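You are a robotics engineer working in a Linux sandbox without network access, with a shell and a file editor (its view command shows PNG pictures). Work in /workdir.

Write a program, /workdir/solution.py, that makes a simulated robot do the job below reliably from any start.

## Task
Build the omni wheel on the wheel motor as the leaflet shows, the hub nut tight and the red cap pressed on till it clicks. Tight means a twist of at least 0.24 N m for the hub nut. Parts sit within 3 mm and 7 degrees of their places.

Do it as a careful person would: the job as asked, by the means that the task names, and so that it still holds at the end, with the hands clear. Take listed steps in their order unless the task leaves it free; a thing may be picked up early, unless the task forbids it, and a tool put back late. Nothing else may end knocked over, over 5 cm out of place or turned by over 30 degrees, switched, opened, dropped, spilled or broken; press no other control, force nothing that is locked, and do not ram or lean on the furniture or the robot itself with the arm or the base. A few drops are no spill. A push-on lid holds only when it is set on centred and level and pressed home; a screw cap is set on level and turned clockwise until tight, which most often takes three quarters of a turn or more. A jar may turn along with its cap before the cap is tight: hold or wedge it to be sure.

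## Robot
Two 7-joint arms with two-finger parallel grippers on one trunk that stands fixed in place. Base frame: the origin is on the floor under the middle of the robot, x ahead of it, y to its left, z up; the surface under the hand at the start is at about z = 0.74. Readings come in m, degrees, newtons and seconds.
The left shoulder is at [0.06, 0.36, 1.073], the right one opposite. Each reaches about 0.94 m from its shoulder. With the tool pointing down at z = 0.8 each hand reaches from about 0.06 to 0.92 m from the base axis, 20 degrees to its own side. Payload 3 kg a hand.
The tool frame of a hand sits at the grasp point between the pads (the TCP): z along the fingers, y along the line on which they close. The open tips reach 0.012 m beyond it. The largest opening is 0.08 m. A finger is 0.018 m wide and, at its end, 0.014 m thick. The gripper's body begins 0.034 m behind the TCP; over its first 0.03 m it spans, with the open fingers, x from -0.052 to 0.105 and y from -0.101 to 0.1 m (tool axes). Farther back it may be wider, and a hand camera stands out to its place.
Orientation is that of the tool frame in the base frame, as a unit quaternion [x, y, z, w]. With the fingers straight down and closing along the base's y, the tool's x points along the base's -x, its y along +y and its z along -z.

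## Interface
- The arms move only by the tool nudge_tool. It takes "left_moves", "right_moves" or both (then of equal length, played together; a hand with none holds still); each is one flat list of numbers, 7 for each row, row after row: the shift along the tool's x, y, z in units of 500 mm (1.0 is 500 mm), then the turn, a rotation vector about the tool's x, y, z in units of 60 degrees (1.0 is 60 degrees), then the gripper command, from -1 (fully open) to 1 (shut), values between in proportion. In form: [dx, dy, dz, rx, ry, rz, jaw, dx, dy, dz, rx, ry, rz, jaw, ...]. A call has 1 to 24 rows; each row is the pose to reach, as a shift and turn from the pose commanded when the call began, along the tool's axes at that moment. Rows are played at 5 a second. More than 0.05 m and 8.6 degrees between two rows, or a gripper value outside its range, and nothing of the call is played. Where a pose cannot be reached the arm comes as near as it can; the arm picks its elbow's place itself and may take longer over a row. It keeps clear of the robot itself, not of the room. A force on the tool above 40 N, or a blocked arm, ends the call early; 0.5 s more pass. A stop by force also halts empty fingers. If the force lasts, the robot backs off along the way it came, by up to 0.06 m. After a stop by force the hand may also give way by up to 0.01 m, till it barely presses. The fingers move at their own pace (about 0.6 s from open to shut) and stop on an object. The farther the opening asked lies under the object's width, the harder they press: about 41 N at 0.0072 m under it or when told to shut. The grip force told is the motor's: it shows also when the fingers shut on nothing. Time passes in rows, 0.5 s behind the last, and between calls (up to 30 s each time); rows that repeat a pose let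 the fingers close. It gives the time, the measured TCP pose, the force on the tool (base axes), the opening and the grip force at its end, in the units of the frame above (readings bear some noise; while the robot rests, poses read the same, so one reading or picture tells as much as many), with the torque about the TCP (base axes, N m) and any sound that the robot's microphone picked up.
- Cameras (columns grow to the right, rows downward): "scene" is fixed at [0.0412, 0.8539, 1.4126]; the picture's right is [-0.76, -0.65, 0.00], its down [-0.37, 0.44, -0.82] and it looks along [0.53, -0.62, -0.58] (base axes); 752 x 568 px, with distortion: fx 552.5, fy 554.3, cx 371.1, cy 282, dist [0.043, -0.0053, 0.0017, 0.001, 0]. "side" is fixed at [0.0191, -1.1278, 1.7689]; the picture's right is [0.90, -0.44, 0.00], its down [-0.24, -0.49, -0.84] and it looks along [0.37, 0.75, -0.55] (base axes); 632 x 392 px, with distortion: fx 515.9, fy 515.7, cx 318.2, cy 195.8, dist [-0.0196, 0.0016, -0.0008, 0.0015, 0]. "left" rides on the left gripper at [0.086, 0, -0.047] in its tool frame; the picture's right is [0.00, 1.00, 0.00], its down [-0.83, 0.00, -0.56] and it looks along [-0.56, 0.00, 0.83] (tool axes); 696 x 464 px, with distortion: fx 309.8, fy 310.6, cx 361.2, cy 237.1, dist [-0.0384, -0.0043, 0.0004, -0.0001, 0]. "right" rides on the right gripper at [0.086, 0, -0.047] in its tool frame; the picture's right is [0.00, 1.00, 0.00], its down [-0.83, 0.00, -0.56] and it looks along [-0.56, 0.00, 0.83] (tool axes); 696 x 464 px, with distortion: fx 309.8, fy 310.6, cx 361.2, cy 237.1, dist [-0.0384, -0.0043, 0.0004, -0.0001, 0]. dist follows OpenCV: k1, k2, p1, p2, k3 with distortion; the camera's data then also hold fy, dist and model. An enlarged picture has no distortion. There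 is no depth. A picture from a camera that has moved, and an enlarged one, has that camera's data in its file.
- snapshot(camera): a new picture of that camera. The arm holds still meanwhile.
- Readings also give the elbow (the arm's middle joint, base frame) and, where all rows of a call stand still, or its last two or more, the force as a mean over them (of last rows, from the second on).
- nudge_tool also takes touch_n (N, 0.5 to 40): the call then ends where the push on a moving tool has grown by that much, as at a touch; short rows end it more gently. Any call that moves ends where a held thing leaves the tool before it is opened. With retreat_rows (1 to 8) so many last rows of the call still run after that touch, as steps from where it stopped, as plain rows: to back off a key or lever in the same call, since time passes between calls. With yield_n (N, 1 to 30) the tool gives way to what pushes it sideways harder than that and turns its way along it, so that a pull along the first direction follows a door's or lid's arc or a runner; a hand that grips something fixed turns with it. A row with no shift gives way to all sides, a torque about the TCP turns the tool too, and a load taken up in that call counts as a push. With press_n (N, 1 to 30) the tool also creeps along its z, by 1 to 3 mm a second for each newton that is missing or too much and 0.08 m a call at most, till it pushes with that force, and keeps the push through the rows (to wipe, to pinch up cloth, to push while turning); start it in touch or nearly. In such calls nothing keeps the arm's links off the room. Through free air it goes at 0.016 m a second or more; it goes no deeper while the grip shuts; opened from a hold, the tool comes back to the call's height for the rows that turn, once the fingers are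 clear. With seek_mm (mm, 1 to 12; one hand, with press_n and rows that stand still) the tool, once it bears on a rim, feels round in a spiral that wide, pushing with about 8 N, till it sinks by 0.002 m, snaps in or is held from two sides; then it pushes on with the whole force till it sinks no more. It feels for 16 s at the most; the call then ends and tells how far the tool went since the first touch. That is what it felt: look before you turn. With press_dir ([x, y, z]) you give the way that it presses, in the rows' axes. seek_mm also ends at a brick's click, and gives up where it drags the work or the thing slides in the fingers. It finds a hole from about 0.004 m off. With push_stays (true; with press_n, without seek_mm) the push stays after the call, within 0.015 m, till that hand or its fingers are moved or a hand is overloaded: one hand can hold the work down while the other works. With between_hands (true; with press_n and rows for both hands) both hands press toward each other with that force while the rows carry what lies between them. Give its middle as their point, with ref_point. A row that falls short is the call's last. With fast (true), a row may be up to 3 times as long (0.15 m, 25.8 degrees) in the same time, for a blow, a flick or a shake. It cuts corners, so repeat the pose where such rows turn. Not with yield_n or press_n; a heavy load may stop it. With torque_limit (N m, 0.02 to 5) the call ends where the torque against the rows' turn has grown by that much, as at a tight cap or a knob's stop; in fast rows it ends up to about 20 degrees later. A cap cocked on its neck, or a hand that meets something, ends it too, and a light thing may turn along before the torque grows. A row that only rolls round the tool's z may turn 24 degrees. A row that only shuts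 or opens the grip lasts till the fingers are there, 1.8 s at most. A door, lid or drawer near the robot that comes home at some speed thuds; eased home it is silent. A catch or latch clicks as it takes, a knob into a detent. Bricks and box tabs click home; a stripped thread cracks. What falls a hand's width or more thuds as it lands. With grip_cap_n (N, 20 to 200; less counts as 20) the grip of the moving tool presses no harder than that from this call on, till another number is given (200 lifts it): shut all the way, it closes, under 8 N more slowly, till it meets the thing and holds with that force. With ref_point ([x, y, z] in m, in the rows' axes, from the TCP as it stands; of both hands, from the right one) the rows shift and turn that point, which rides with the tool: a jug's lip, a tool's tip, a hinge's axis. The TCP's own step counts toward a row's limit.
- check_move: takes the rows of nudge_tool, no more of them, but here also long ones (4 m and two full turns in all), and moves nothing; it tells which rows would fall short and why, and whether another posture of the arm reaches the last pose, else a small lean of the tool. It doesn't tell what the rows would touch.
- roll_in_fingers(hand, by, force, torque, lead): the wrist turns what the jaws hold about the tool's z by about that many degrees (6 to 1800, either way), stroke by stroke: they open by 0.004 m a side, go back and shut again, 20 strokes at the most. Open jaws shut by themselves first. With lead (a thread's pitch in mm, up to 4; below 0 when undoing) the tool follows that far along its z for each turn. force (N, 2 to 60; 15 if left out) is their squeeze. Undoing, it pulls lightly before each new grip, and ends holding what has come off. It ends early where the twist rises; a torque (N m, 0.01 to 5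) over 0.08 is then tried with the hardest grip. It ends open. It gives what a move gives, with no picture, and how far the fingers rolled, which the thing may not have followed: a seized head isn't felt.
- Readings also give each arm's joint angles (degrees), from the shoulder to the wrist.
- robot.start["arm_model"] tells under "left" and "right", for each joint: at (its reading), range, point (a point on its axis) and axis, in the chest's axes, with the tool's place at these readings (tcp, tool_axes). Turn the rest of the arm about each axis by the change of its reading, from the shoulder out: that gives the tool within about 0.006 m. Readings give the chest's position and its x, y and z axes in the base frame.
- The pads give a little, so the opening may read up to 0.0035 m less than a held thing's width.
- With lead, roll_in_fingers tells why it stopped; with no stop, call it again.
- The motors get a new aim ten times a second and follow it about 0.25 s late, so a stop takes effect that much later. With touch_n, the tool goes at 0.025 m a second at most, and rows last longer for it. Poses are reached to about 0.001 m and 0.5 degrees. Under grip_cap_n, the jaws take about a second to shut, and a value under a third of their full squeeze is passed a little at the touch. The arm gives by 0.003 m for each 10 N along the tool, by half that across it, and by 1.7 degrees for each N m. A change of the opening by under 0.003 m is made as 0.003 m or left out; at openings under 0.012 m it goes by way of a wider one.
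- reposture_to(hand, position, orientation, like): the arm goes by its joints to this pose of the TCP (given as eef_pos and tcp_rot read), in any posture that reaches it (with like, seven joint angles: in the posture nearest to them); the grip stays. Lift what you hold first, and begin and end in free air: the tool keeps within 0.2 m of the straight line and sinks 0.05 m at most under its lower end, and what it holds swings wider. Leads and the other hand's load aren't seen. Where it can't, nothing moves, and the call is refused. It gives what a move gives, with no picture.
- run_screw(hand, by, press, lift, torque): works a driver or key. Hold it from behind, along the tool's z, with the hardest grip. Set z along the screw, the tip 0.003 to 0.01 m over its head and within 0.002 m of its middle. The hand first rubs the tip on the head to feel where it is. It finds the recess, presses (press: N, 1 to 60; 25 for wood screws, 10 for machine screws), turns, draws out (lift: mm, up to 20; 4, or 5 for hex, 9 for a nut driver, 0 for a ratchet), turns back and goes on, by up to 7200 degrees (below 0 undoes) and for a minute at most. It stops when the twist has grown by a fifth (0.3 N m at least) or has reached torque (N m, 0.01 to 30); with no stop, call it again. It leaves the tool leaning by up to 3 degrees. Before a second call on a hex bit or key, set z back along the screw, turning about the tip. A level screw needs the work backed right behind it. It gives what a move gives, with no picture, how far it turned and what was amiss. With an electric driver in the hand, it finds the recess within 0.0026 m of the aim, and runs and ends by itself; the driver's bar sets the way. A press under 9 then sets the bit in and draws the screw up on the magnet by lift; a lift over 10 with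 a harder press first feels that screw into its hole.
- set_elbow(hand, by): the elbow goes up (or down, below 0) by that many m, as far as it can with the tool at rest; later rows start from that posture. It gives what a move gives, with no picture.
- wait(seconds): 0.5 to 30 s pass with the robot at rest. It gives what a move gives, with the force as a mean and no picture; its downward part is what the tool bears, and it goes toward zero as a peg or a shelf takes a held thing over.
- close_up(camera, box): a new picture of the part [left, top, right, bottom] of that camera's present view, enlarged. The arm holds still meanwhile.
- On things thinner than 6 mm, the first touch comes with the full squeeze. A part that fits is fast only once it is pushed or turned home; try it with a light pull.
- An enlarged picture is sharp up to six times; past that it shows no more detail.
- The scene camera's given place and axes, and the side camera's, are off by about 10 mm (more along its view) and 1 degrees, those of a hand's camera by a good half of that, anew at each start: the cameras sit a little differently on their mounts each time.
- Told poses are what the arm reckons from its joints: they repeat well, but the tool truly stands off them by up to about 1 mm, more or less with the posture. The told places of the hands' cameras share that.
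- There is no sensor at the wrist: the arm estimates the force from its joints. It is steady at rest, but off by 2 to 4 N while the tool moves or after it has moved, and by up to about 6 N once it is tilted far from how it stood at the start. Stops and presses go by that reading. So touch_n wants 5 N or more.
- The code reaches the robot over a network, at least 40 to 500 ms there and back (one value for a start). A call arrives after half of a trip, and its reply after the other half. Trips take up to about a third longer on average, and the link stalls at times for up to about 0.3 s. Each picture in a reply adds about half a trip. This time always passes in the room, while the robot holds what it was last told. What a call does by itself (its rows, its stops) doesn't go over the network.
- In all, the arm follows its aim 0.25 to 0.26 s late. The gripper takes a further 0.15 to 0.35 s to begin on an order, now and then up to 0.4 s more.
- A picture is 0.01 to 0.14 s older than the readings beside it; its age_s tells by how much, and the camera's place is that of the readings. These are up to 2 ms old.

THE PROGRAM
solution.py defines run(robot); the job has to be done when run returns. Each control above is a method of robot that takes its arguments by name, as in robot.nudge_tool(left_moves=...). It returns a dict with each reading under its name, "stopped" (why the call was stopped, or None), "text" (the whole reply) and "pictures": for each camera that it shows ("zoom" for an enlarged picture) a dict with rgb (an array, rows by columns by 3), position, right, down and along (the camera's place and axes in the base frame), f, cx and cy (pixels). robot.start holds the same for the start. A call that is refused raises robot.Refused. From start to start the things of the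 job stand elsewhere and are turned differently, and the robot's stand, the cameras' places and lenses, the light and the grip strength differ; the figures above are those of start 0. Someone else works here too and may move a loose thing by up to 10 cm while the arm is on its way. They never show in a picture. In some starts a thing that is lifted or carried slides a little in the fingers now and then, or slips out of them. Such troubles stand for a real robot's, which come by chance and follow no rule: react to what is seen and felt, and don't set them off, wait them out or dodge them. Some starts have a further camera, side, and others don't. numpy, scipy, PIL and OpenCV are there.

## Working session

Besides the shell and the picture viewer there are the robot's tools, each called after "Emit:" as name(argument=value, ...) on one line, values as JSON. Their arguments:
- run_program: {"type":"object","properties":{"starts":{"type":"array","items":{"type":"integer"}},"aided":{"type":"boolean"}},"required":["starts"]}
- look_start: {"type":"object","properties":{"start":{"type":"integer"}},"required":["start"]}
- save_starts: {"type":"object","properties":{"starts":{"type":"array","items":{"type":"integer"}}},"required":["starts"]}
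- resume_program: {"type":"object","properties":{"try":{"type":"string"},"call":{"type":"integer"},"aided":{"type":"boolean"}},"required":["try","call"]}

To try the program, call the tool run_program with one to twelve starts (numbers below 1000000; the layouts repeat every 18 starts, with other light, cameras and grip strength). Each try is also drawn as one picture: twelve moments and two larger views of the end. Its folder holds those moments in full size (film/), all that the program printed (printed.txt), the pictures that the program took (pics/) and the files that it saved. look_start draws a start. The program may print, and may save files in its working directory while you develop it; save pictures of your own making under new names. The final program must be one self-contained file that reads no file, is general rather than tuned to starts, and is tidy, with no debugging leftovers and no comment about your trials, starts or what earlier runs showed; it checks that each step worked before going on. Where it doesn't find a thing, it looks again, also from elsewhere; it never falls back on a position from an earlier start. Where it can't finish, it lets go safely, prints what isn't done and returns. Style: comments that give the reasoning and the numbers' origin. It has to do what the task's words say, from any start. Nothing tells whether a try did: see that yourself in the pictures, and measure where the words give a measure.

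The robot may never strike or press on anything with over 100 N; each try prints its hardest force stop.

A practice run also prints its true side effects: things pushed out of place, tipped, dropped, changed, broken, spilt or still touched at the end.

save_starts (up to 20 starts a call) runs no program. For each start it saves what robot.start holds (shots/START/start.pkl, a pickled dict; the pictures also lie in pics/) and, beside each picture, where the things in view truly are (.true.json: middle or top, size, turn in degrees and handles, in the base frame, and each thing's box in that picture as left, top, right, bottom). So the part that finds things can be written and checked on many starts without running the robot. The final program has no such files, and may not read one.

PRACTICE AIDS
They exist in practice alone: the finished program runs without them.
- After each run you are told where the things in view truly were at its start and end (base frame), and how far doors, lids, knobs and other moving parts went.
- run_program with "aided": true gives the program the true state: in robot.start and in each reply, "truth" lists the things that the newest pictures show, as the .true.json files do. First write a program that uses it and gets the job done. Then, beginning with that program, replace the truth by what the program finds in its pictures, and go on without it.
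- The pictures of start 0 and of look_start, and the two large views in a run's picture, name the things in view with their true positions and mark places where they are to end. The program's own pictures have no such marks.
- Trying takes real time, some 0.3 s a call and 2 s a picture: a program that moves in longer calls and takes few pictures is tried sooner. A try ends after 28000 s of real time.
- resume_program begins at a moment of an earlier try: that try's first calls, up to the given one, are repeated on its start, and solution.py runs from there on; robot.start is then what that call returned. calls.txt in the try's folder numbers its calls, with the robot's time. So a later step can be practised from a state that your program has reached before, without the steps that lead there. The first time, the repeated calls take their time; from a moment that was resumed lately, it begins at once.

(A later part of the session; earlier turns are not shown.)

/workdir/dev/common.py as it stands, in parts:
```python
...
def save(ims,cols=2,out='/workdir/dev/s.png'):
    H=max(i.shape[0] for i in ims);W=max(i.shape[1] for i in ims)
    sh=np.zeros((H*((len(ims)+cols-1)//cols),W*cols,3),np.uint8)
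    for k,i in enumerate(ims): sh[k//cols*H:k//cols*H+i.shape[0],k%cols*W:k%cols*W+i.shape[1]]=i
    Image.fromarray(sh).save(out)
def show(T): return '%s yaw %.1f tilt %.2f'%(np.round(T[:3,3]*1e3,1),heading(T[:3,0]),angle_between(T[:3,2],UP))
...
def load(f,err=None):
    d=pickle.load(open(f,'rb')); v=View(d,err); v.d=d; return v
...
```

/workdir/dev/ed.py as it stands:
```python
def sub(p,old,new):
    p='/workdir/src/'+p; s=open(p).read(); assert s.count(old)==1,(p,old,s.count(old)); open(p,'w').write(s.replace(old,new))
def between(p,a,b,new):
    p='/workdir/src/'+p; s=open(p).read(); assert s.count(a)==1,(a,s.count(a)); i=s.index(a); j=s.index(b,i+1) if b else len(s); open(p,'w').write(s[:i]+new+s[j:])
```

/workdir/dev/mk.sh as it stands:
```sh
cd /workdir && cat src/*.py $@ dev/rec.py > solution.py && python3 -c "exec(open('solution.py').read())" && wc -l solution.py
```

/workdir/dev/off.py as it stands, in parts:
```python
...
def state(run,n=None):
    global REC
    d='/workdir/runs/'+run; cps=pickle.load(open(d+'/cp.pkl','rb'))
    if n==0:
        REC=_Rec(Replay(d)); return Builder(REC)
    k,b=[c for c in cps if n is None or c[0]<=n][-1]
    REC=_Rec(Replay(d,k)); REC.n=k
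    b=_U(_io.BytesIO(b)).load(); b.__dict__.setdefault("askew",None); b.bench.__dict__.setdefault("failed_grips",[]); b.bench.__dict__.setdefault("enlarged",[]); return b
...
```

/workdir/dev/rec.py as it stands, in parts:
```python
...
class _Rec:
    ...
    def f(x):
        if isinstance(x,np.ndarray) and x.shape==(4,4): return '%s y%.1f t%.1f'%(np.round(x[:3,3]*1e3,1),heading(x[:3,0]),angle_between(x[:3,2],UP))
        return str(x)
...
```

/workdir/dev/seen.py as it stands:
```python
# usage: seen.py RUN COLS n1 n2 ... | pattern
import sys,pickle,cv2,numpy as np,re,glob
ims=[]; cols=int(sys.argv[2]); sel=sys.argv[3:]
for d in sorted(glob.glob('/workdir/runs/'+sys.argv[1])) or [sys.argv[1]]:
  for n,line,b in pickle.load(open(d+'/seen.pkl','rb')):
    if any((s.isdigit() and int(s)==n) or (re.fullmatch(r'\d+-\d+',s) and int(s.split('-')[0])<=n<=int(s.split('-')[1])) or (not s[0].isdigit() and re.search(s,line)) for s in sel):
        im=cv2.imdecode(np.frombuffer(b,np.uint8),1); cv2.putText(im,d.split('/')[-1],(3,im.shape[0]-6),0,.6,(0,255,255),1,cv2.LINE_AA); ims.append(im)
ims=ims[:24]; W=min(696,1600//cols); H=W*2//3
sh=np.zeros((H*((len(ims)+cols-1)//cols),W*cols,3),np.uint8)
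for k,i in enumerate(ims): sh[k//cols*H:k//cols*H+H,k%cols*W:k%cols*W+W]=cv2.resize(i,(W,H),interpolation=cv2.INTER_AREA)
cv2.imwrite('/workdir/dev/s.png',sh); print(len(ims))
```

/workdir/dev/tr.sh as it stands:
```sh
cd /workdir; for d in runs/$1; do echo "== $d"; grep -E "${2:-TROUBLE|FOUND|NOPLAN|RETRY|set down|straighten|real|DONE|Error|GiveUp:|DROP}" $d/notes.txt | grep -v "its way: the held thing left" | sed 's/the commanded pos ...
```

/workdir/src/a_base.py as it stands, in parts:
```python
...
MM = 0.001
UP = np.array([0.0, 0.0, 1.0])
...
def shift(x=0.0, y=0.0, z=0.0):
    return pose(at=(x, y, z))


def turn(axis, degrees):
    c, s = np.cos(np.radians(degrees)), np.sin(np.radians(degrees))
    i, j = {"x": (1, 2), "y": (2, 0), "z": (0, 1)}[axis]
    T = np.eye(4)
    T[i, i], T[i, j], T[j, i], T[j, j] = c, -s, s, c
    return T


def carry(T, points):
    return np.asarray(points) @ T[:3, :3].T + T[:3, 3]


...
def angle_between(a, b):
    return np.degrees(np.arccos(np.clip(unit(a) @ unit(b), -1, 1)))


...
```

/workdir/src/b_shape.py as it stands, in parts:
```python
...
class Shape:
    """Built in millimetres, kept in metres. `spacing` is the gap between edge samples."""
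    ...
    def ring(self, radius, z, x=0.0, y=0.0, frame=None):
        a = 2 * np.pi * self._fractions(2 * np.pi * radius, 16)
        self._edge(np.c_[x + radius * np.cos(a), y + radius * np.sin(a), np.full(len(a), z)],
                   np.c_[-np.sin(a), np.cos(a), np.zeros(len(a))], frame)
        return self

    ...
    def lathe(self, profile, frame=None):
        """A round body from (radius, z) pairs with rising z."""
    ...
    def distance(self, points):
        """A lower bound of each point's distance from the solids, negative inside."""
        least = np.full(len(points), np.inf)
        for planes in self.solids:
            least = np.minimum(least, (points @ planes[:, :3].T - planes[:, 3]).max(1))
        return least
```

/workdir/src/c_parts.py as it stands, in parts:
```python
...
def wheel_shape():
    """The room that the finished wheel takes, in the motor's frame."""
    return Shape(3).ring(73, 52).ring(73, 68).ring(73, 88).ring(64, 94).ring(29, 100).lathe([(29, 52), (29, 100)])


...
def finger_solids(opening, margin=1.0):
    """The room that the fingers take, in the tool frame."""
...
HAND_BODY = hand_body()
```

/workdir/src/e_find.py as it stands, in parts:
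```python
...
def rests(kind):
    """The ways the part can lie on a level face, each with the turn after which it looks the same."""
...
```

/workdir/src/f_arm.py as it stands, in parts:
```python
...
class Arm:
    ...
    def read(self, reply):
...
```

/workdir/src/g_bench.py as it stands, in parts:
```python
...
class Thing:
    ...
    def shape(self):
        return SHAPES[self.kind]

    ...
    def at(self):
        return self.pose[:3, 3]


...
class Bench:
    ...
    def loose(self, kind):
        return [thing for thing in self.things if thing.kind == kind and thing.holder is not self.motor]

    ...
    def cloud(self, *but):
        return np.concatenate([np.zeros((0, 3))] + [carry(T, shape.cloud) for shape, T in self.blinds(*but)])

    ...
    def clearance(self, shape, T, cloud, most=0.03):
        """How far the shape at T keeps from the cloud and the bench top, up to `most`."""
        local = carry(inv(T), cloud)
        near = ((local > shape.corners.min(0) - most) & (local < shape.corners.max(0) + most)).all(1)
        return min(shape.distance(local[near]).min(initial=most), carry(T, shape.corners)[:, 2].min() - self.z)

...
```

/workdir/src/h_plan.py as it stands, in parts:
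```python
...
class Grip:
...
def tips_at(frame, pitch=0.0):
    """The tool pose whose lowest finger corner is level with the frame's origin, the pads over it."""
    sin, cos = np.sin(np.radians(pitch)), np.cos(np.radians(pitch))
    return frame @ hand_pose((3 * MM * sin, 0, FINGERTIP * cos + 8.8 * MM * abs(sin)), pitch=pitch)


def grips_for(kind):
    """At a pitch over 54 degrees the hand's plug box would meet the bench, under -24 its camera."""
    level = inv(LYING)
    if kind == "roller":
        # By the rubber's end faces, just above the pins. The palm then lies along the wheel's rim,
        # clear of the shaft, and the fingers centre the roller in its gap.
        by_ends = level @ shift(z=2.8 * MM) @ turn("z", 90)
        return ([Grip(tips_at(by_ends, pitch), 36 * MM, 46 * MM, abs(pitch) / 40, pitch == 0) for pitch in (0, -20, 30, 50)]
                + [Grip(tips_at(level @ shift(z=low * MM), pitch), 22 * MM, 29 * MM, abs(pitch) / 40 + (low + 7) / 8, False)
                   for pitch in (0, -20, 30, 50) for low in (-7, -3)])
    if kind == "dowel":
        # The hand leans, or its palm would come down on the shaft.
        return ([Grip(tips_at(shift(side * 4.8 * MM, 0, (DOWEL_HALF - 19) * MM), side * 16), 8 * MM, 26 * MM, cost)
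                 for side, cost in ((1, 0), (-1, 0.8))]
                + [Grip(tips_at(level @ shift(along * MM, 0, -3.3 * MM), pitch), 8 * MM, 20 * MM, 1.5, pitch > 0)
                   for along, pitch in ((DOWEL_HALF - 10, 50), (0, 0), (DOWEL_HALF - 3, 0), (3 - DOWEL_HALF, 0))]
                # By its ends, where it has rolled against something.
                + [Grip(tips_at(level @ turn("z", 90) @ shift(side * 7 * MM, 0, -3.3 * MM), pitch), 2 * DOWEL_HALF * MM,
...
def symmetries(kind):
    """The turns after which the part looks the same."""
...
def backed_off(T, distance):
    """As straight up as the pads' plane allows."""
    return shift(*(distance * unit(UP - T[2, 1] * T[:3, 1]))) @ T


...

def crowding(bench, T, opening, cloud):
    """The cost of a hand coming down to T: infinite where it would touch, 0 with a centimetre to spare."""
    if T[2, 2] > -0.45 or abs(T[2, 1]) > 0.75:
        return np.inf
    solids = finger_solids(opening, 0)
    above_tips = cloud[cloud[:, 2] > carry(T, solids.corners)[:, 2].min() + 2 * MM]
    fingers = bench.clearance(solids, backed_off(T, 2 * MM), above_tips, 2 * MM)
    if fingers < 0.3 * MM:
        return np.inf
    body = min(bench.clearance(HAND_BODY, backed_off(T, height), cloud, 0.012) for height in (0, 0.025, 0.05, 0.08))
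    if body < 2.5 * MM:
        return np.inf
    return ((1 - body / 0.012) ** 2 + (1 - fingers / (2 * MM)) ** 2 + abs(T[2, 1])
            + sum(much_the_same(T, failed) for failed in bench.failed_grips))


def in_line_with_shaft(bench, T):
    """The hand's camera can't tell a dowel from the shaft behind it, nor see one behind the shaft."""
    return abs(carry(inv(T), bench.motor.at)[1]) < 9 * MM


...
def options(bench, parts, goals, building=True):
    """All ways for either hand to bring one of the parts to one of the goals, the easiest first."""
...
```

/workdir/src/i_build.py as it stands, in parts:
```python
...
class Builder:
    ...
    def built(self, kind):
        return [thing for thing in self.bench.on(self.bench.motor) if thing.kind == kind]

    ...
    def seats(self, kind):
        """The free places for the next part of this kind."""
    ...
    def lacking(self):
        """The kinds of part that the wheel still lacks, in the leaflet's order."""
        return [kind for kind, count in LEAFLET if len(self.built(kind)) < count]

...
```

Emit:
run_program(starts=[48,49,50,51,52,53])

```text
start 48: the program ran to its end; ended at 1367 s after 655 calls; force stops 0; side effects: none; picture: runs/026_start48/film.png
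truly, at the start (base frame, m): blue star plate middle [0.438, 0.185, 0.746], turned 170.0 degrees; white star plate middle [0.573, 0.44, 0.751], turned 178.0 degrees; orange star plate middle [0.63, 0.238, 0.747], turned -104.0 degrees; rubber roller middle [0.485, -0.1, 0.759], turned -9.0 degrees; rubber roller middle [0.479, -0.142, 0.759], turned -9.0 degrees; rubber roller middle [0.472, -0.183, 0.759], turned -9.0 degrees; rubber roller middle [0.466, -0.225, 0.759], turned -9.0 degrees; rubber roller middle [0.459, -0.266, 0.759], turned -9.0 degrees; rubber roller middle [0.453, -0.308, 0.759], turned -9.0 degrees; rubber roller middle [0.552, -0.111, 0.759], turned -9.0 degrees; rubber roller middle [0.546, -0.152, 0.759], turned -9.0 degrees; rubber roller middle [0.539, -0.194, 0.759], turned -9.0 degrees; rubber roller middle [0.533, -0.235, 0.759], turned -9.0 degrees; rubber roller middle [0.526, -0.277, 0.759], turned -9.0 degrees; rubber roller middle [0.52, -0.318, 0.759], turned -9.0 degrees; drive dowel middle [0.83, -0.176, 0.772], turned -97.0 degrees
truly, at the end (base frame, m): blue star plate middle [0.615, 0.04, 0.798], turned 89.0 degrees; white star plate middle [0.615, 0.04, 0.815], turned 90.0 degrees; orange star plate middle [0.615, 0.04, 0.833], turned -90.0 degrees; rubber roller middle [0.646, 0.093, 0.801], turned -30.0 degrees; rubber roller middle [0.553, 0.04, 0.801], turned -90.0 degrees; rubber roller middle [0.677, 0.039, 0.801], turned 90.0 degrees; rubber roller middle [0.585, 0.093, 0.801], turned -151.0 degrees; rubber roller middle [0.668, 0.008, 0.823], turned 60.0 degrees; rubber roller middle [0.669, 0.071, 0.823], turned 120.0 degrees; rubber roller middle [0.583, -0.013, 0.801], turned -31.0 degrees; rubber roller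 middle [0.615, 0.101, 0.823], turned 0.0 degrees; rubber roller middle [0.562, 0.071, 0.823], turned -120.0 degrees; rubber roller middle [0.562, 0.009, 0.823], turned -60.0 degrees; rubber roller middle [0.614, -0.023, 0.823], turned 0.0 degrees; rubber roller middle [0.645, -0.014, 0.801], turned 29.0 degrees; drive dowel middle [0.615, 0.059, 0.81], turned -135.0 degrees
The wheel is built, the nut is tight and the cap has clicked.

start 49: the program ran to its end; ended at 1188 s after 620 calls; force stops 0; side effects: none; picture: runs/026_start49/film.png
truly, at the start (base frame, m): blue star plate middle [0.426, 0.197, 0.746], turned 47.0 degrees; white star plate middle [0.423, 0.498, 0.751], turned -75.0 degrees; orange star plate middle [0.675, 0.395, 0.747], turned -117.0 degrees; rubber roller middle [0.433, -0.038, 0.759], turned -13.0 degrees; rubber roller middle [0.423, -0.079, 0.759], turned -13.0 degrees; rubber roller middle [0.413, -0.12, 0.759], turned -13.0 degrees; rubber roller middle [0.403, -0.161, 0.759], turned -13.0 degrees; rubber roller middle [0.394, -0.202, 0.759], turned -13.0 degrees; rubber roller middle [0.384, -0.243, 0.759], turned -13.0 degrees; rubber roller middle [0.499, -0.054, 0.759], turned -13.0 degrees; rubber roller middle [0.489, -0.095, 0.759], turned -13.0 degrees; rubber roller middle [0.479, -0.136, 0.759], turned -13.0 degrees; rubber roller middle [0.469, -0.177, 0.759], turned -13.0 degrees; rubber roller middle [0.46, -0.218, 0.759], turned -13.0 degrees; rubber roller middle [0.45, -0.258, 0.759], turned -13.0 degrees; drive dowel middle [0.669, -0.159, 0.772], turned -78.0 degrees
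truly, at the end (base frame, m): blue star plate middle [0.565, 0.09, 0.798], turned 90.0 degrees; white star plate middle [0.565, 0.09, 0.815], turned -90.0 degrees; orange star plate middle [0.565, 0.09, 0.833], turned -90.0 degrees; rubber roller middle [0.596, 0.036, 0.801], turned 30.0 degrees; rubber roller middle [0.503, 0.09, 0.801], turned -90.0 degrees; rubber roller middle [0.534, 0.143, 0.801], turned 30.0 degrees; rubber roller middle [0.512, 0.121, 0.823], turned 60.0 degrees; rubber roller middle [0.512, 0.058, 0.823], turned -60.0 degrees; rubber roller middle [0.619, 0.058, 0.823], turned 60.0 degrees; rubber roller middle [0.534, 0.036, 0.801], turned -30.0 degrees; rubber roller middle [0.565, 0.151, 0.823], turned 0.0 degrees; rubber roller middle [0.619, 0.12, 0.823], turned -60.0 degrees; rubber roller middle [0.627, 0.089, 0.801], turned 90.0 degrees; rubber roller middle [0.597, 0.143, 0.801], turned 150.0 degrees; rubber roller middle [0.566, 0.028, 0.823], turned 0.0 degrees; drive dowel middle [0.565, 0.109, 0.81], turned -36.0 degrees
Giving up: no hand can get at the cap.
Not done: 1 x cap not fitted

start 50: the program ran to its end; ended at 806 s after 514 calls; force stops 0; side effects: none; picture: runs/026_start50/film.png
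truly, at the start (base frame, m): blue star plate middle [0.481, 0.317, 0.746], turned -112.0 degrees; white star plate middle [0.785, 0.345, 0.751], turned 73.0 degrees; orange star plate middle [0.748, 0.528, 0.747], turned 89.0 degrees; rubber roller middle [0.493, 0.122, 0.759], turned 2.0 degrees; rubber roller middle [0.494, 0.08, 0.759], turned 2.0 degrees; rubber roller middle [0.495, 0.038, 0.759], turned 2.0 degrees; rubber roller middle [0.496, -0.004, 0.759], turned 2.0 degrees; rubber roller middle [0.498, -0.046, 0.759], turned 2.0 degrees; rubber roller middle [0.499, -0.088, 0.759], turned 2.0 degrees; rubber roller middle [0.56, 0.124, 0.759], turned 2.0 degrees; rubber roller middle [0.562, 0.082, 0.759], turned 2.0 degrees; rubber roller middle [0.563, 0.04, 0.759], turned 2.0 degrees; rubber roller middle [0.564, -0.002, 0.759], turned 2.0 degrees; rubber roller middle [0.566, -0.044, 0.759], turned 2.0 degrees; rubber roller middle [0.567, -0.086, 0.759], turned 2.0 degrees; drive dowel middle [0.811, -0.088, 0.772], turned -128.0 degrees
truly, at the end (base frame, m): blue star plate middle [0.665, 0.19, 0.798], turned -90.0 degrees; white star plate middle [0.665, 0.19, 0.815], turned 91.0 degrees; orange star plate middle [0.748, 0.528, 0.747], turned 89.0 degrees; rubber roller middle [0.727, 0.19, 0.801], turned -90.0 degrees; rubber roller middle [0.634, 0.136, 0.801], turned 150.0 degrees; rubber roller middle [0.664, 0.252, 0.823], turned 1.0 degrees; rubber roller middle [0.611, 0.22, 0.823], turned 61.0 degrees; rubber roller middle [0.696, 0.136, 0.801], turned 30.0 degrees; rubber roller middle [0.603, 0.042, 0.759], turned -3.0 degrees; rubber roller middle [0.634, 0.243, 0.801], turned 31.0 degrees; rubber roller middle [0.695, 0.244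, 0.801], turned -30.0 degrees; rubber roller middle [0.603, 0.189, 0.801], turned 90.0 degrees; rubber roller middle [0.718, 0.222, 0.823], turned -59.0 degrees; rubber roller middle [0.612, 0.159, 0.823], turned 121.0 degrees; rubber roller middle [0.666, 0.128, 0.823], turned 1.0 degrees; drive dowel middle [0.665, 0.209, 0.81], turned -150.0 degrees
Giving up: no hand can get at the roller.
Not done: 1 x roller not fitted; 1 x orange plate not fitted; 1 x spacer not fitted; 1 x nut not fitted; 1 x cap not fitted; the nut is not tight

start 51: the program ran to its end; ended at 1478 s after 749 calls; force stops 0; side effects: none; picture: runs/026_start51/film.png
truly, at the start (base frame, m): blue star plate middle [0.495, 0.245, 0.746], turned 115.0 degrees; white star plate middle [0.495, 0.531, 0.751], turned -14.0 degrees; orange star plate middle [0.682, 0.418, 0.747], turned -7.0 degrees; rubber roller middle [0.579, -0.081, 0.759], turned -12.0 degrees; rubber roller middle [0.57, -0.122, 0.759], turned -12.0 degrees; rubber roller middle [0.562, -0.163, 0.759], turned -12.0 degrees; rubber roller middle [0.554, -0.204, 0.759], turned -12.0 degrees; rubber roller middle [0.545, -0.245, 0.759], turned -12.0 degrees; rubber roller middle [0.537, -0.286, 0.759], turned -12.0 degrees; rubber roller middle [0.646, -0.094, 0.759], turned -12.0 degrees; rubber roller middle [0.637, -0.135, 0.759], turned -12.0 degrees; rubber roller middle [0.629, -0.177, 0.759], turned -12.0 degrees; rubber roller middle [0.62, -0.218, 0.759], turned -12.0 degrees; rubber roller middle [0.612, -0.259, 0.759], turned -12.0 degrees; rubber roller middle [0.603, -0.3, 0.759], turned -12.0 degrees; drive dowel middle [0.733, -0.219, 0.772], turned -83.0 degrees
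truly, at the end (base frame, m): blue star plate middle [0.615, 0.09, 0.798], turned 90.0 degrees; white star plate middle [0.615, 0.09, 0.815], turned -89.0 degrees; orange star plate middle [0.615, 0.09, 0.833], turned -89.0 degrees; rubber roller middle [0.584, 0.143, 0.801], turned 31.0 degrees; rubber roller middle [0.553, 0.089, 0.801], turned 90.0 degrees; rubber roller middle [0.615, 0.152, 0.823], turned 0.0 degrees; rubber roller middle [0.677, 0.091, 0.801], turned 91.0 degrees; rubber roller middle [0.585, 0.036, 0.801], turned -30.0 degrees; rubber roller middle [0.647, 0.037, 0.801], turned 31.0 degrees; rubber roller middle [0.645, 0.144, 0.801], turned -29.0 degrees; rubber roller middle [0.561, 0.12, 0.823], turned 60.0 degrees; rubber roller middle [0.669, 0.121, 0.823], turned 121.0 degrees; rubber roller middle [0.561, 0.058, 0.823], turned -60.0 degrees; rubber roller middle [0.669, 0.059, 0.823], turned 60.0 degrees; rubber roller middle [0.615, 0.028, 0.823], turned 0.0 degrees; drive dowel middle [0.615, 0.071, 0.81], turned -103.0 degrees
The wheel is built, the nut is tight and the cap has clicked.

start 52: the program ran to its end; ended at 1114 s after 558 calls; force stops 0; side effects: none; picture: runs/026_start52/film.png
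truly, at the start (base frame, m): blue star plate middle [0.468, 0.152, 0.746], turned -85.0 degrees; white star plate middle [0.414, 0.436, 0.751], turned 164.0 degrees; orange star plate middle [0.772, 0.307, 0.747], turned -21.0 degrees; rubber roller middle [0.452, -0.162, 0.759], turned 32.0 degrees; rubber roller middle [0.474, -0.198, 0.759], turned 32.0 degrees; rubber roller middle [0.497, -0.233, 0.759], turned 32.0 degrees; rubber roller middle [0.519, -0.269, 0.759], turned 32.0 degrees; rubber roller middle [0.541, -0.305, 0.759], turned 32.0 degrees; rubber roller middle [0.563, -0.34, 0.759], turned 32.0 degrees; rubber roller middle [0.51, -0.126, 0.759], turned 32.0 degrees; rubber roller middle [0.532, -0.162, 0.759], turned 32.0 degrees; rubber roller middle [0.554, -0.197, 0.759], turned 32.0 degrees; rubber roller middle [0.577, -0.233, 0.759], turned 32.0 degrees; rubber roller middle [0.599, -0.269, 0.759], turned 32.0 degrees; rubber roller middle [0.621, -0.304, 0.759], turned 32.0 degrees; drive dowel middle [0.741, -0.282, 0.772], turned -103.0 degrees
truly, at the end (base frame, m): blue star plate middle [0.615, 0.04, 0.798], turned -91.0 degrees; white star plate middle [0.615, 0.04, 0.815], turned 89.0 degrees; orange star plate middle [0.615, 0.04, 0.833], turned -91.0 degrees; rubber roller middle [0.646, -0.014, 0.801], turned 29.0 degrees; rubber roller middle [0.583, -0.013, 0.801], turned -31.0 degrees; rubber roller middle [0.677, 0.039, 0.801], turned 90.0 degrees; rubber roller middle [0.553, 0.041, 0.801], turned 89.0 degrees; rubber roller middle [0.584, 0.093, 0.801], turned 29.0 degrees; rubber roller middle [0.668, 0.009, 0.823], turned 59.0 degrees; rubber roller middle [0.646, 0.093, 0.801], turned -30.0 degrees; rubber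 roller middle [0.562, 0.072, 0.823], turned 59.0 degrees; rubber roller middle [0.616, 0.102, 0.823], turned -1.0 degrees; rubber roller middle [0.615, -0.021, 0.823], turned -1.0 degrees; rubber roller middle [0.561, 0.01, 0.823], turned 119.0 degrees; rubber roller middle [0.669, 0.071, 0.823], turned 120.0 degrees; drive dowel middle [0.615, 0.021, 0.81], turned -101.0 degrees
The wheel is built, the nut is tight and the cap has clicked.

start 53: the program ran to its end; ended at 1407 s after 672 calls; force stops 0; side effects: none; picture: runs/026_start53/film.png
truly, at the start (base frame, m): blue star plate middle [0.352, 0.238, 0.746], turned -33.0 degrees; white star plate middle [0.391, 0.55, 0.751], turned 142.0 degrees; orange star plate middle [0.666, 0.448, 0.747], turned -6.0 degrees; rubber roller middle [0.529, 0.088, 0.759], turned -5.0 degrees; rubber roller middle [0.525, 0.046, 0.759], turned -5.0 degrees; rubber roller middle [0.521, 0.005, 0.759], turned -5.0 degrees; rubber roller middle [0.518, -0.037, 0.759], turned -5.0 degrees; rubber roller middle [0.514, -0.079, 0.759], turned -5.0 degrees; rubber roller middle [0.51, -0.121, 0.759], turned -5.0 degrees; rubber roller middle [0.597, 0.082, 0.759], turned -5.0 degrees; rubber roller middle [0.593, 0.04, 0.759], turned -5.0 degrees; rubber roller middle [0.589, -0.001, 0.759], turned -5.0 degrees; rubber roller middle [0.585, -0.043, 0.759], turned -5.0 degrees; rubber roller middle [0.582, -0.085, 0.759], turned -5.0 degrees; rubber roller middle [0.578, -0.127, 0.759], turned -5.0 degrees; drive dowel middle [0.736, 0.009, 0.772], turned -119.0 degrees
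truly, at the end (base frame, m): blue star plate middle [0.565, 0.189, 0.798], turned -89.0 degrees; white star plate middle [0.565, 0.19, 0.815], turned 91.0 degrees; orange star plate middle [0.565, 0.19, 0.833], turned -90.0 degrees; rubber roller middle [0.533, 0.243, 0.801], turned 31.0 degrees; rubber roller middle [0.503, 0.189, 0.801], turned 91.0 degrees; rubber roller middle [0.564, 0.252, 0.823], turned 0.0 degrees; rubber roller middle [0.511, 0.22, 0.823], turned 61.0 degrees; rubber roller middle [0.627, 0.19, 0.801], turned 91.0 degrees; rubber roller middle [0.596, 0.136, 0.801], turned 31.0 degrees; rubber roller middle [0.596, 0.243, 0.801], turned -30.0 degrees; rubber roller middle [0.534, 0.135, 0.801], turned -30.0 degrees; rubber roller middle [0.618, 0.221, 0.823], turned -59.0 degrees; rubber roller middle [0.512, 0.158, 0.823], turned 120.0 degrees; rubber roller middle [0.619, 0.159, 0.823], turned 60.0 degrees; rubber roller middle [0.565, 0.128, 0.823], turned 0.0 degrees; drive dowel middle [0.565, 0.209, 0.81], turned -146.0 degrees
The wheel is built, the nut is tight and the cap has clicked.
```

```bash
cd /workdir && sh dev/mk.sh; sh dev/tr.sh '026*' 'TROUBLE|FOUND|RETRY|Error|GiveUp:|DROP'
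```

```text
2225 solution.py
== runs/026_start48
45  DROP dowel 19 21 [615. 59.9 870.5] y120.0 t0.0
57  FOUND dowel [567.2 161.6 741.8] y36.0 t90.0 None
60  TROUBLE no hand can get at the dowel
99  FOUND dowel [566.4 162.3 742.7] y-144.0 t90.0 None
113  FOUND dowel [566.9 160.1 748.4] y-142.8 t94.6 None
125  TROUBLE the fingers are 0 mm apart, which doesn't fit the dowel
158  FOUND dowel [572.2 156.7 743. ] y35.9 t90.0 None
575  DROP spacer 13 16 [615.2 39.7 900.6] y75.1 t0.1
586  FOUND spacer [615.2 39.7 839.9] y90.1 t0.1 motor
== runs/026_start49
44  DROP dowel 11 22 [625.2 -62.5 932.2] y-156.7 t2.5
55  FOUND dowel [623.5 -62.1 766.1] y148.9 t0.0 None
452  DROP spacer 19 20 [565.4 89.8 900.4] y89.7 t0.1
463  FOUND spacer [565.4 89.8 840.4] y89.7 t0.1 motor
518  DROP cap 9 10 [565.5 89.1 900. ] y134.7 t0.1
543  FOUND cap [585. 45. 840.4] y120.9 t79.2 None
546  TROUBLE no hand can get at the cap
560  FOUND cap [601.4 48. 785.4] y134.6 t44.3 None
578  FOUND cap [584.9 45.5 839.4] y120.3 t77.5 None
595  FOUND cap [585.2 45.7 839.3] y120.8 t77.3 None
612  FOUND cap [585. 45.3 839.2] y120.6 t77.5 None
615  GiveUp: no hand can get at the cap
== runs/026_start50
90  DROP blue plate 6 13 [541.4 274.8 900.2] y-104.9 t0.1
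100  FOUND blue plate [565.6 244.5 746. ] y94.2 t3.5 None
248  DROP roller 6 17 [596. 21.7 840.3] y42.1 t89.8
259  FOUND roller [603.1 42.7 758.8] y177.0 t45.8 None
262  TROUBLE no hand can get at the roller
436  FOUND roller [603.1 42.5 759.5] y177.0 t45.8 None
450  FOUND roller [603.4 42.5 759.2] y177.2 t45.6 None
464  FOUND roller [602.8 42.4 760.3] y177.3 t135.2 None
478  FOUND roller [603.3 42.8 757.9] y177.3 t133.6 None
492  FOUND roller [603.6 42.7 757.9] y177.0 t46.5 None
506  FOUND roller [603.2 42.5 759. ] y177.1 t134.2 None
509  GiveUp: no hand can get at the roller
== runs/026_start51
109  DROP blue plate 0 11 [495.2 245.2 803.1] y-64.1 t0.3
119  FOUND blue plate [493.3 251. 740. ] y119.5 t0.1 None
404  DROP roller 18 19 [562. 57.4 852. ] y169.7 t90.1
420  FOUND roller [562. 57.4 825. ] y169.7 t90.1 motor
446  DROP roller 5 22 [ 634.7 -124. 870.5] y71.5 t90.0
479  FOUND roller [ 607.4 -111.1 768.8] y-101.8 t104.6 None
491  DROP roller 3 15 [ 607.7 -112. 920.3] y-101.0 t104.7
568  FOUND roller [ 606.9 -111.2 765.6] y-102.9 t90.3 None
605  DROP orange plate 7 17 [656.1 309.8 868.4] y144.3 t0.0
615  FOUND orange plate [654.5 306.2 740. ] y139.3 t0.1 None
649  DROP spacer 7 15 [732.1 3.4 911.6] y-15.1 t0.0
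659  FOUND spacer [731.8 7.9 741.2] y146.5 t0.0 None
== runs/026_start52
515  TROUBLE the fingers met something on their way down to the cap
533  FOUND cap [593.6 136. 739.1] y106.0 t0.0 None
== runs/026_start53
178  DROP roller 11 16 [505.8 92. 840.5] y-10.1 t89.9
229  FOUND roller [321.4 18.3 750.5] y107.9 t90.0 None
249  TROUBLE the left in row 4 (left hand): the held thing left the tool;
264  FOUND roller [322.1 18.9 751.3] y-72.6 t90.0 None
344  DROP white plate 9 18 [462.2 399.6 900.2] y-60.4 t0.1
354  FOUND white plate [463.8 398.3 740.4] y119.0 t0.1 None
479  DROP roller 6 18 [568.8 40.9 810.3] y35.3 t89.9
494  FOUND roller [568.8 30.7 771.7] y-1.8 t89.4 None
```

```bash
cd /workdir && awk '$1>=505 && $1<=545' runs/026_start52/notes.txt | grep -v look | cut -c1-130; python3 - <<'E'
exec(open('dev/off.py').read())
L=pickle.load(open('/workdir/runs/026_start52/log.pkl','rb'))
for k in range(510,517):
    n,kw,r=L[k]
    if 'left_eef_pos' in r: print(k,n,r['left_eef_pos'],r['left_contact_force'],r['left_moment'],(r['stopped'] or '')[:30], r['left_joint angles'])
b=state('026_start52',515); bench=b.bench; arm=b.plan.arm
print(arm.side,show(arm.tool), arm.tool[:3,:3])
for t in bench.things:
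    P=carry(inv(arm.tool),carry(t.pose,t.shape.cloud))
    d=HAND_BODY.distance(P); f=finger_solids(arm.opening,0).distance(P)
    if min(d.min(),f.min())<0.025: print(t.kind,t.at.round(3),'body',round(d.min()*1e3,1),(P[d.argmin()]*1e3).round(1),'finger',round(f.min()*1e3,1),(P[f.argmin()]*1e3).round(1))
E
python3 dev/seen.py '026_start49' 3 'second cap' ; cp dev/s.png dev/s1.png; python3 dev/seen.py '026_start50' 3 259 436 450; python3 -c "
from PIL import Image
a=Image.open('/workdir/dev/s1.png');a=a.crop((0,a.height-355,a.width,a.height));b=Image.open('/workdir/dev/s.png');c=Image.new('RGB',(max(a.width,b.width),a.height+b.height));c.paste(a,(0,0));c.paste(b,(0,a.height));c.save('/workdir/dev/s.png')"
```

```text
505 993s    TEXT fingers rolled: 21.0 | strokes: 2 | stopped: the twist at the wrist rose to the torque asked for
505 993s   roll the twist at the wrist rose to the torque asked for [-0.1  1.5  0.4] [-0.22 -0.04  0.02] 0.0506
506 993s   nut at 1.1 0.85 [615.4  40.3 851.1] y90.0 t0.1
507 1006s    TEXT fingers rolled: 1.0 | strokes: 2 | stopped: the twist at the wrist rose to the torque asked for
507 1006s   again 
508 1008s === checkpoint
508 1008s STEP cap 1
509 1008s plan cap left cost 2.78 of 136 60/51 45/51
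514 1020s   confirm 1.00 [593.8 136.7 739.2] y-0.0 t0.1 moved [-0.7 -1.5  0.3]
515 1022s    TEXT stopped in row 3 (left hand): touch
515 1022s TROUBLE the fingers met something on their way down to the cap
515 1022s === checkpoint
519 1028s STEP cap 1
526 1045s   second cap 0.35 [591.  129.7 782.5] y-89.6 t27.2 True
533 1066s   second cap 0.93 [593.6 136.  739.1] y106.0 t0.0 True
533 1066s FOUND cap [593.6 136.  739.1] y106.0 t0.0 None
534 1066s plan cap left cost 2.84 of 136 91/51 45/51
538 1076s   confirm 1.00 [593.7 136.9 739.7] y106.0 t0.0 moved [0.2 0.9 0.6]
542 1083s   grip 21.1 26.8 [-0.1  0.5 -0.3] [-1.5  0.3 -0.3]
511 nudge_tool [0.5993, 0.1247, 0.9177] [-1.4, 0.7, -1.8] [-0.14, -0.13, 0.15]  [-2.3, 27.0, 16.6, 109.0, 37.6, 64.6, 23.4]
512 nudge_tool [0.5958, 0.1409, 0.7968] [-0.7, 2.2, 0.9] [-0.01, -0.26, 0.34]  [-2.1, 42.8, 13.3, 104.3, 43.3, 63.7, 38.6]
513 wait [0.5957, 0.1408, 0.7969] [0.1, 2.3, -0.5] [0.02, -0.21, 0.33]  [-2.1, 42.7, 13.3, 104.4, 43.3, 63.6, 38.8]
515 nudge_tool [0.5952, 0.1401, 0.7929] [-1.0, 1.2, -6.1] [-0.11, 0.01, -0.03] stopped in row 3 (left hand):  [-1.9, 43.3, 13.2, 104.1, 43.1, 63.5, 38.8]
516 wait [0.5952, 0.14, 0.793] [-0.7, 1.8, -5.2] [-0.13, -0.02, -0.01]  [-1.9, 43.2, 13.2, 104.1, 43.1, 63.4, 38.8]
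left [595.2 140.1 792.9] yaw -120.0 tilt 128.85 [[-0.3141 -0.8639 -0.3937]
 [-0.5431  0.5036 -0.6719]
 [ 0.7788  0.0028 -0.6273]]
blue plate [0.616 0.04  0.792] body 32.0 [ 12.9 -87.1  -2. ] finger -0.4 [  8.  -31.9  10.9]
roller [0.583 0.093 0.801] body 46.8 [ 31.2 -18.6  12.8] finger 10.5 [ 19.3 -16.1  20.7]
roller [0.645 0.095 0.801] body 28.9 [ 13.4 -66.5  -5.1] finger 10.1 [ 14.9 -42.4   4.4]
white plate [0.616 0.04  0.804] body 16.2 [ 28.4 -68.8 -17.8] finger 7.0 [ 15.4 -39.3   1.1]
roller [0.616 0.102 0.823] body 18.0 [ 30.1 -48.1 -16. ] finger 13.7 [ 23.7 -49.1  -8.8]
roller [0.67  0.07  0.823] body 18.0 [ 30.3 -88.4 -16. ] finger 36.3 [ 32.  -79.  -11.4]
orange plate [0.616 0.04  0.826] body 16.2 [ 28.4 -68.7 -17.8] finger 18.9 [ 28.9 -61.7 -17.2]
7
3
```

View /workdir/dev/s.png

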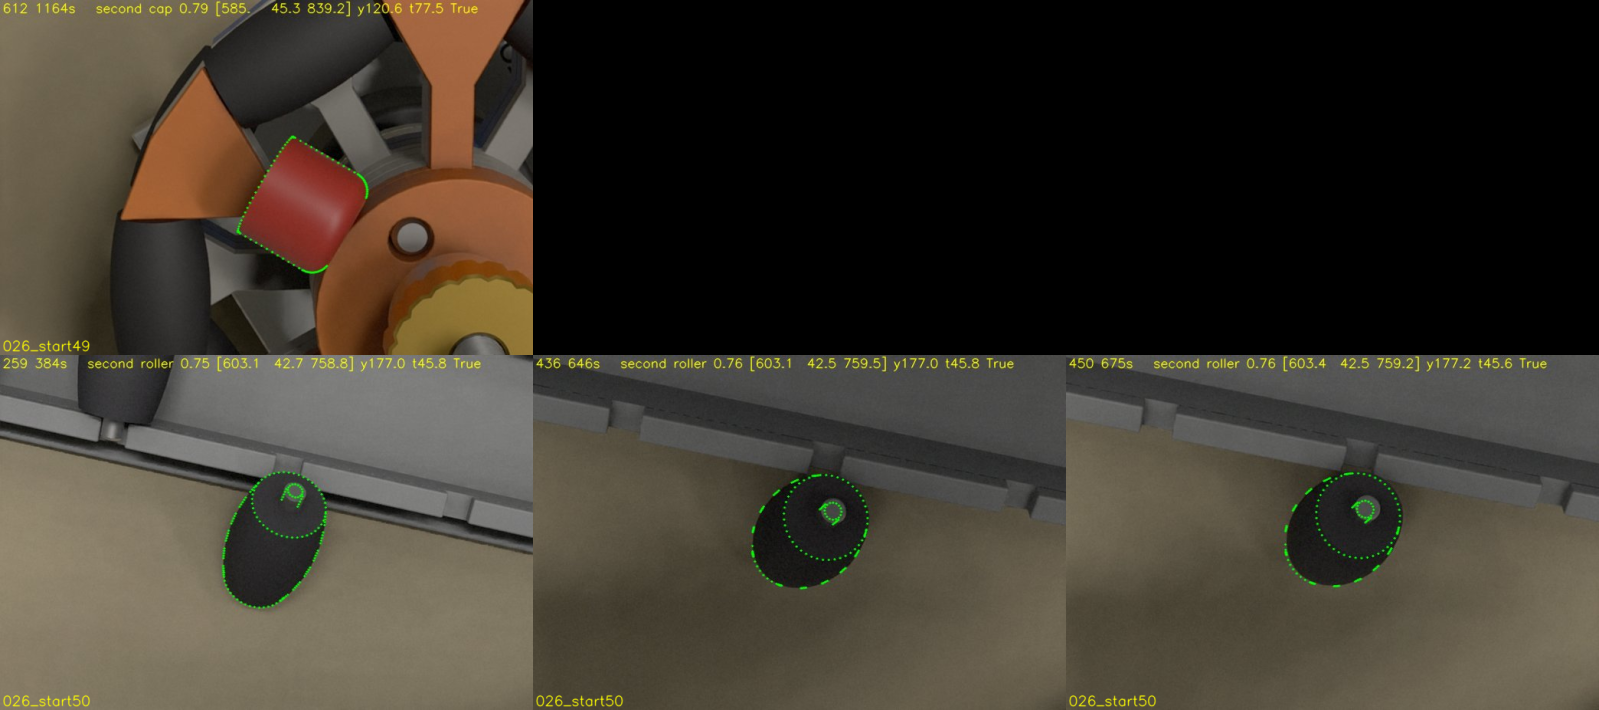

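```bash
cd /workdir && cat dev/why.py; awk '$1>=434 && $1<=441' runs/026_start50/notes.txt | cut -c1-170;  awk '$1>=576 && $1<=583' runs/026_start49/notes.txt | cut -c1-170; sed -n '/^def rests/,$p' src/e_find.py | head -80
```

```text
exec(open('/workdir/dev/off.py').read())
def why(run,n,kind):
    b=state(run,n); bench=b.bench; parts=bench.loose(kind); goals=b.seats(kind) 
    print('=====',run,kind,'motor',bench.motor.at.round(3),'leaflet',[show(t.pose) for t in bench.loose('leaflet')])
    for grip in grips_for(kind)[:1 if kind=='nut' else None]:
        for part in parts[:4]:
            print(' pick',part.at.round(3),'d %.0f'%(np.linalg.norm((part.at-bench.motor.at)[:2])*1e3),[(round(lean_and_yaw(part.pose@S@grip.tool)[1]),round(float(c),1)) for S in symmetries(kind) if (c:=crowding(bench,part.pose@S@grip.tool,grip.opening,bench.cloud(part)))<9])
        for g in goals:
            print(' place',(g[:3,3]-bench.motor.at).round(3),[(round(lean_and_yaw(g@S@grip.tool)[1]),round(float(c),1)) for S in symmetries(kind) if (c:=crowding(bench,g@S@grip.tool,grip.width+.005,bench.cloud(parts[0])))<9])
    log=load_run('/workdir/runs/'+run); k=REC.n+1
    while k<=n:
        if log[k][0]=='check_move': print('  ',list(log[k][1])[0][:5],log[k][2]['text'][:330].replace('\n',' | '))
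        k+=1
if __name__=='__main__':
    a=sys.argv[1:]
    for i in range(0,len(a),3): why(a[i],int(a[i+1]),a[i+2])
436 646s   second roller 0.76 [603.1  42.5 759.5] y177.0 t45.8 True
436 646s FOUND roller [603.1  42.5 759.5] y177.0 t45.8 None
436 646s NOPLAN roller
439 652s TROUBLE no hand can get at the roller
439 652s === checkpoint
578 1080s   second cap 0.78 [584.9  45.5 839.4] y120.3 t77.5 True
578 1080s FOUND cap [584.9  45.5 839.4] y120.3 t77.5 None
578 1080s NOPLAN cap
581 1088s TROUBLE no hand can get at the cap
581 1088s === checkpoint
def rests(kind):
    """The ways the part can lie on a level face, each with the turn after which it looks the same."""
    middle = middle_of(kind)
    radius = {"roller": ROLLER_RADIUS, "dowel": 4}.get(kind, RING_WIDTH.get(kind, 0) / 2)
    on_side = shift(z=radius * MM) @ LYING @ shift(*-middle)
    flipped = shift(*2 * middle) @ turn("x", 180)
    if kind in PLATE_HEIGHT:
        return [(np.eye(4), 60), (flipped, 60)]
    return {"roller": [(on_side, 180)], "dowel": [(on_side, 180), (shift(z=DOWEL_HALF * MM), 0)],
            "spacer": [(np.eye(4), 0), (on_side, 180)]}.get(kind, [(np.eye(4), 0), (flipped, 0), (on_side, 360)])


def attitudes(kind, rest, period, grid, tilts):
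    """A resting pose, its middle at the origin, tilted, and turned in steps that move its rim by `grid`."""
    step = np.degrees(1.3 * grid / radius_of(kind))
    ways = (0, 180) if period > 90 else range(0, 360, 45)  # one that lies on its side only tilts end up
    leans = [np.eye(4)] + [turn("z", way) @ turn("y", tilt) @ turn("z", -way) for way in ways for tilt in tilts]
    return [turn("z", yaw) @ lean @ shift(*-carry(rest, middle_of(kind))) @ rest
            for yaw in np.arange(0, max(period, 1), step) for lean in leans]


def telling(shape, T, view):
    """A weight for a match of the shape's outline: a foreshortened one is more easily matched by chance."""
    return np.sqrt(np.linalg.norm(np.cross(carry(T, shape.core), unit(T[:3, 3] - view.eye)).std(0)))
```

```bash
cd /workdir && cat > dev/why2.py <<'E'
exec(open('/workdir/dev/off.py').read())
def why(run,n,kind,at,yaw,tilt):
    b=state(run,n); bench=b.bench
    T=shift(*np.array(at)*MM)@turn('z',yaw)@turn('y',tilt); part=Thing(kind,T); bench.things.append(part); cloud=bench.cloud(part)
    print(show(T),bench.z)
    for g in grips_for(kind):
        o=[]
        for S in symmetries(kind):
            P=T@S@g.tool
            if P[2,2]>-0.45 or abs(P[2,1])>.75: continue
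            s=finger_solids(g.opening,0)
            o.append((round(angle_between(P[:3,2],-UP)),round(float(crowding(bench,P,g.opening,cloud)),1),round(float(bench.clearance(s,backed_off(P,.002),cloud[cloud[:,2]>carry(P,s.corners)[:,2].min()+.002]))*1e3,1),round(float(bench.clearance(HAND_BODY,P,cloud))*1e3,1)))
        flat=shift(.45,.35,bench.z)@rests(kind)[0][0]
        print(round(g.width*1e3),round(g.cost,2),o[:5],'flat',round(float(min(crowding(bench,flat@S@g.tool,g.width+.005,cloud[:1]) for S in symmetries(kind))),1))
    return b,part
if __name__=='__main__':
    why('026_start50',439,'roller',(603.1,42.5,759.5),177,45.8)
    why('026_start49',581,'cap',(584.9,45.5,839.4),120.3,77.5)
E
python3 dev/why2.py; python3 - <<'E'
import pickle
L=pickle.load(open('/workdir/runs/026_start50/log.pkl','rb'))
for k in range(436,441): print(k,L[k][0])
E
```

```text
[603.1  42.5 759.5] yaw 177.0 tilt 45.80 0.7395770437811275
36 0.0 [(44, inf, -2.8, -17.5), (44, inf, -2.8, -17.5)] flat 0.0
36 0.5 [(48, inf, -2.8, -21.7), (48, inf, -2.8, -21.7)] flat 0.0
36 0.75 [(52, inf, -2.8, -25.2), (52, inf, -2.8, -25.2)] flat 0.0
36 1.25 [(63, inf, -2.8, -34.3), (63, inf, -2.8, -37.7)] flat 0.0
22 0.0 [(44, inf, 1.9, -25.2), (44, inf, 1.9, -24.3)] flat 0.0
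22 0.5 [(44, inf, 5.7, -24.8), (44, inf, 5.7, -24.8)] flat 0.0
22 0.5 [(24, inf, 4.5, -21.8)] flat 0.0
22 1.0 [(24, inf, 5.9, -21.8)] flat 0.0
22 0.75 [(14, inf, 6.3, -18.4)] flat 0.0
22 1.25 [(14, inf, 7.9, -19.2)] flat 0.0
22 1.25 [(6, inf, 7.8, -9.8)] flat 0.1
22 1.75 [(6, inf, 10.6, -10.4)] flat 0.0
[584.9  45.5 839.4] yaw 120.3 tilt 77.50 0.7391171649648075
22 0.0 [] flat 0.0
22 0.3 [] flat 0.0
22 0.62 [(61, inf, -2.7, -22.3), (56, inf, -3.5, -17.1), (54, inf, 0.4, -17.3), (52, inf, -0.4, -17.4), (54, inf, -2.7, -17.0)] flat 0.0
22 1.0 [(52, inf, -3.3, -13.8), (45, inf, -3.5, -12.2), (39, inf, -0.3, -14.6), (38, inf, -0.4, -15.1), (39, inf, -4.0, -14.2)] flat 0.0
22 1.27 [(48, inf, -2.8, -9.1), (38, inf, -3.4, -3.9), (30, inf, -0.9, -6.0), (27, inf, -0.4, -7.1), (30, inf, -3.2, -8.4)] flat 0.2
22 0.45 [(59, inf, -0.4, -15.5), (60, inf, -2.7, -16.9), (62, inf, -4.3, -18.3), (62, inf, -3.5, -15.1), (60, inf, 0.5, -15.3)] flat 0.0
22 1.0 [(37, inf, 0.7, -10.0), (39, inf, -1.7, -10.5), (45, inf, -3.5, -9.8), (52, inf, -6.1, -18.3), (52, inf, -3.6, -11.1)] flat inf
436 close_up
437 check_move
438 nudge_tool
439 snapshot
440 wait
```

```bash
cd /workdir && python3 - <<'E'
exec(open('dev/ed.py').read())
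sub('h_plan.py','''                + [Grip(tips_at(level @ shift(z=low * MM), pitch), 22 * MM, 29 * MM, abs(pitch) / 40 + (low + 7) / 8, False)
                   for pitch in (0, -20, 30, 50) for low in (-7, -3)])''',
'''                + [Grip(tips_at(level @ turn("x", roll) @ shift(z=low * MM), pitch), 22 * MM, 29 * MM,
                        abs(pitch) / 40 + (low + 7) / 8, False)
                   for pitch in (0, -20, 30, 50) for low, roll in ((-7, 0), (-3, 0), (-3, -14), (-3, 14))])''')
sub('h_plan.py','''    fingers = bench.clearance(solids, backed_off(T, 2 * MM), above_tips, 2 * MM)
    if fingers < 0.3 * MM:
        return np.inf
    body = min(bench.clearance(HAND_BODY, backed_off(T, height), cloud, 0.012) for height in (0, 0.025, 0.05, 0.08))
    if body < 2.5 * MM:
        return np.inf
''','''    fingers = bench.clearance(solids, backed_off(T, 2 * MM), above_tips, 2 * MM)
    if fingers < 0.3 * MM:
        return np.inf
    body = min(bench.clearance(HAND_BODY, backed_off(T, height), cloud, 0.012) for height in (0, 0.025, 0.05, 0.08))
    if body < 2.5 * MM or any(bench.clearance(solids, backed_off(T, height), above_tips, MM) < 0.3 * MM
                              for height in np.arange(0.015, 0.08, 0.012)):  # the wheel's rim overhangs
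        return np.inf
''')
sub('c_parts.py','''    """The room that the finished wheel takes, in the motor's frame."""
    return Shape(3).ring(73, 52).ring(73, 68).ring(73, 88).ring(64, 94).ring(29, 100).lathe([(29, 52), (29, 100)])''',
'''    """The room that the finished wheel takes, with 5 mm to spare, in the motor's frame."""
    return Shape(3).ring(78, 52).ring(78, 70).ring(78, 90).ring(67, 99).ring(29, 105).lathe([(29, 52), (29, 105)])''')
E
python3 dev/why2.py | head -22 | tail -8
cat > /tmp/cmp.py <<'E'
exec(open('/workdir/dev/off.py').read())
ECHO=False
NEW=crowding
src=open('/workdir/src/h_plan.py').read(); exec(src[src.index('def crowding'):src.index('def in_line_with_shaft')].replace('np.arange(0.015, 0.08, 0.012)','[]')); OLD=crowding
tt=[0,0]
for d in sorted(glob.glob('/workdir/runs/02[46]*')):
    run=d.split('/')[-1]; out=[]; last=None
    for k,_ in pickle.load(open(d+'/cp.pkl','rb'))[2:]:
        b=state(run,k)
        if not b.lacking(): continue
        kind=b.lacking()[0]; parts=[p for p in b.bench.loose(kind) if not p.holder] or b.bench.loose(kind)
        if not parts or (kind=='roller' and len(b.built(kind))%6 not in (0,5)): continue
        c=[]
        for i,crowding in enumerate((OLD,NEW)):
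            t=time.time(); o=options(b.bench,parts,b.seats(kind)); c.append(o[0].cost if o else 99); tt[i]+=time.time()-t
        if c[1]-c[0]>0.05: out.append('%s@%d %.1f>%.1f'%(kind,k,*c))
    print(run,out,flush=True)
print(tt)
E
timeout 560 python3 /tmp/cmp.py
```

```text
22 1.25 [(14, inf, 7.9, -19.2)] flat 0.0
22 1.25 [(18, inf, 4.3, -8.6)] flat 0.2
22 1.25 [(18, inf, 9.4, -24.5)] flat 0.2
22 1.25 [(6, inf, 7.8, -9.8)] flat 0.1
22 1.75 [(6, inf, 10.6, -10.4)] flat 0.0
22 1.75 [(11, inf, 5.1, -5.9)] flat inf
22 1.75 [(11, inf, 9.3, -10.7)] flat inf
[584.9  45.5 839.4] yaw 120.3 tilt 77.50 0.7391171649648075
024_start42 []
024_start43 []
024_start44 []
024_start45 []
024_start46 []
024_start47 []
026_start48 []
026_start49 []
026_start50 []
026_start51 []
026_start52 []
026_start53 []
[89.79150247573853, 104.08875846862793]
```

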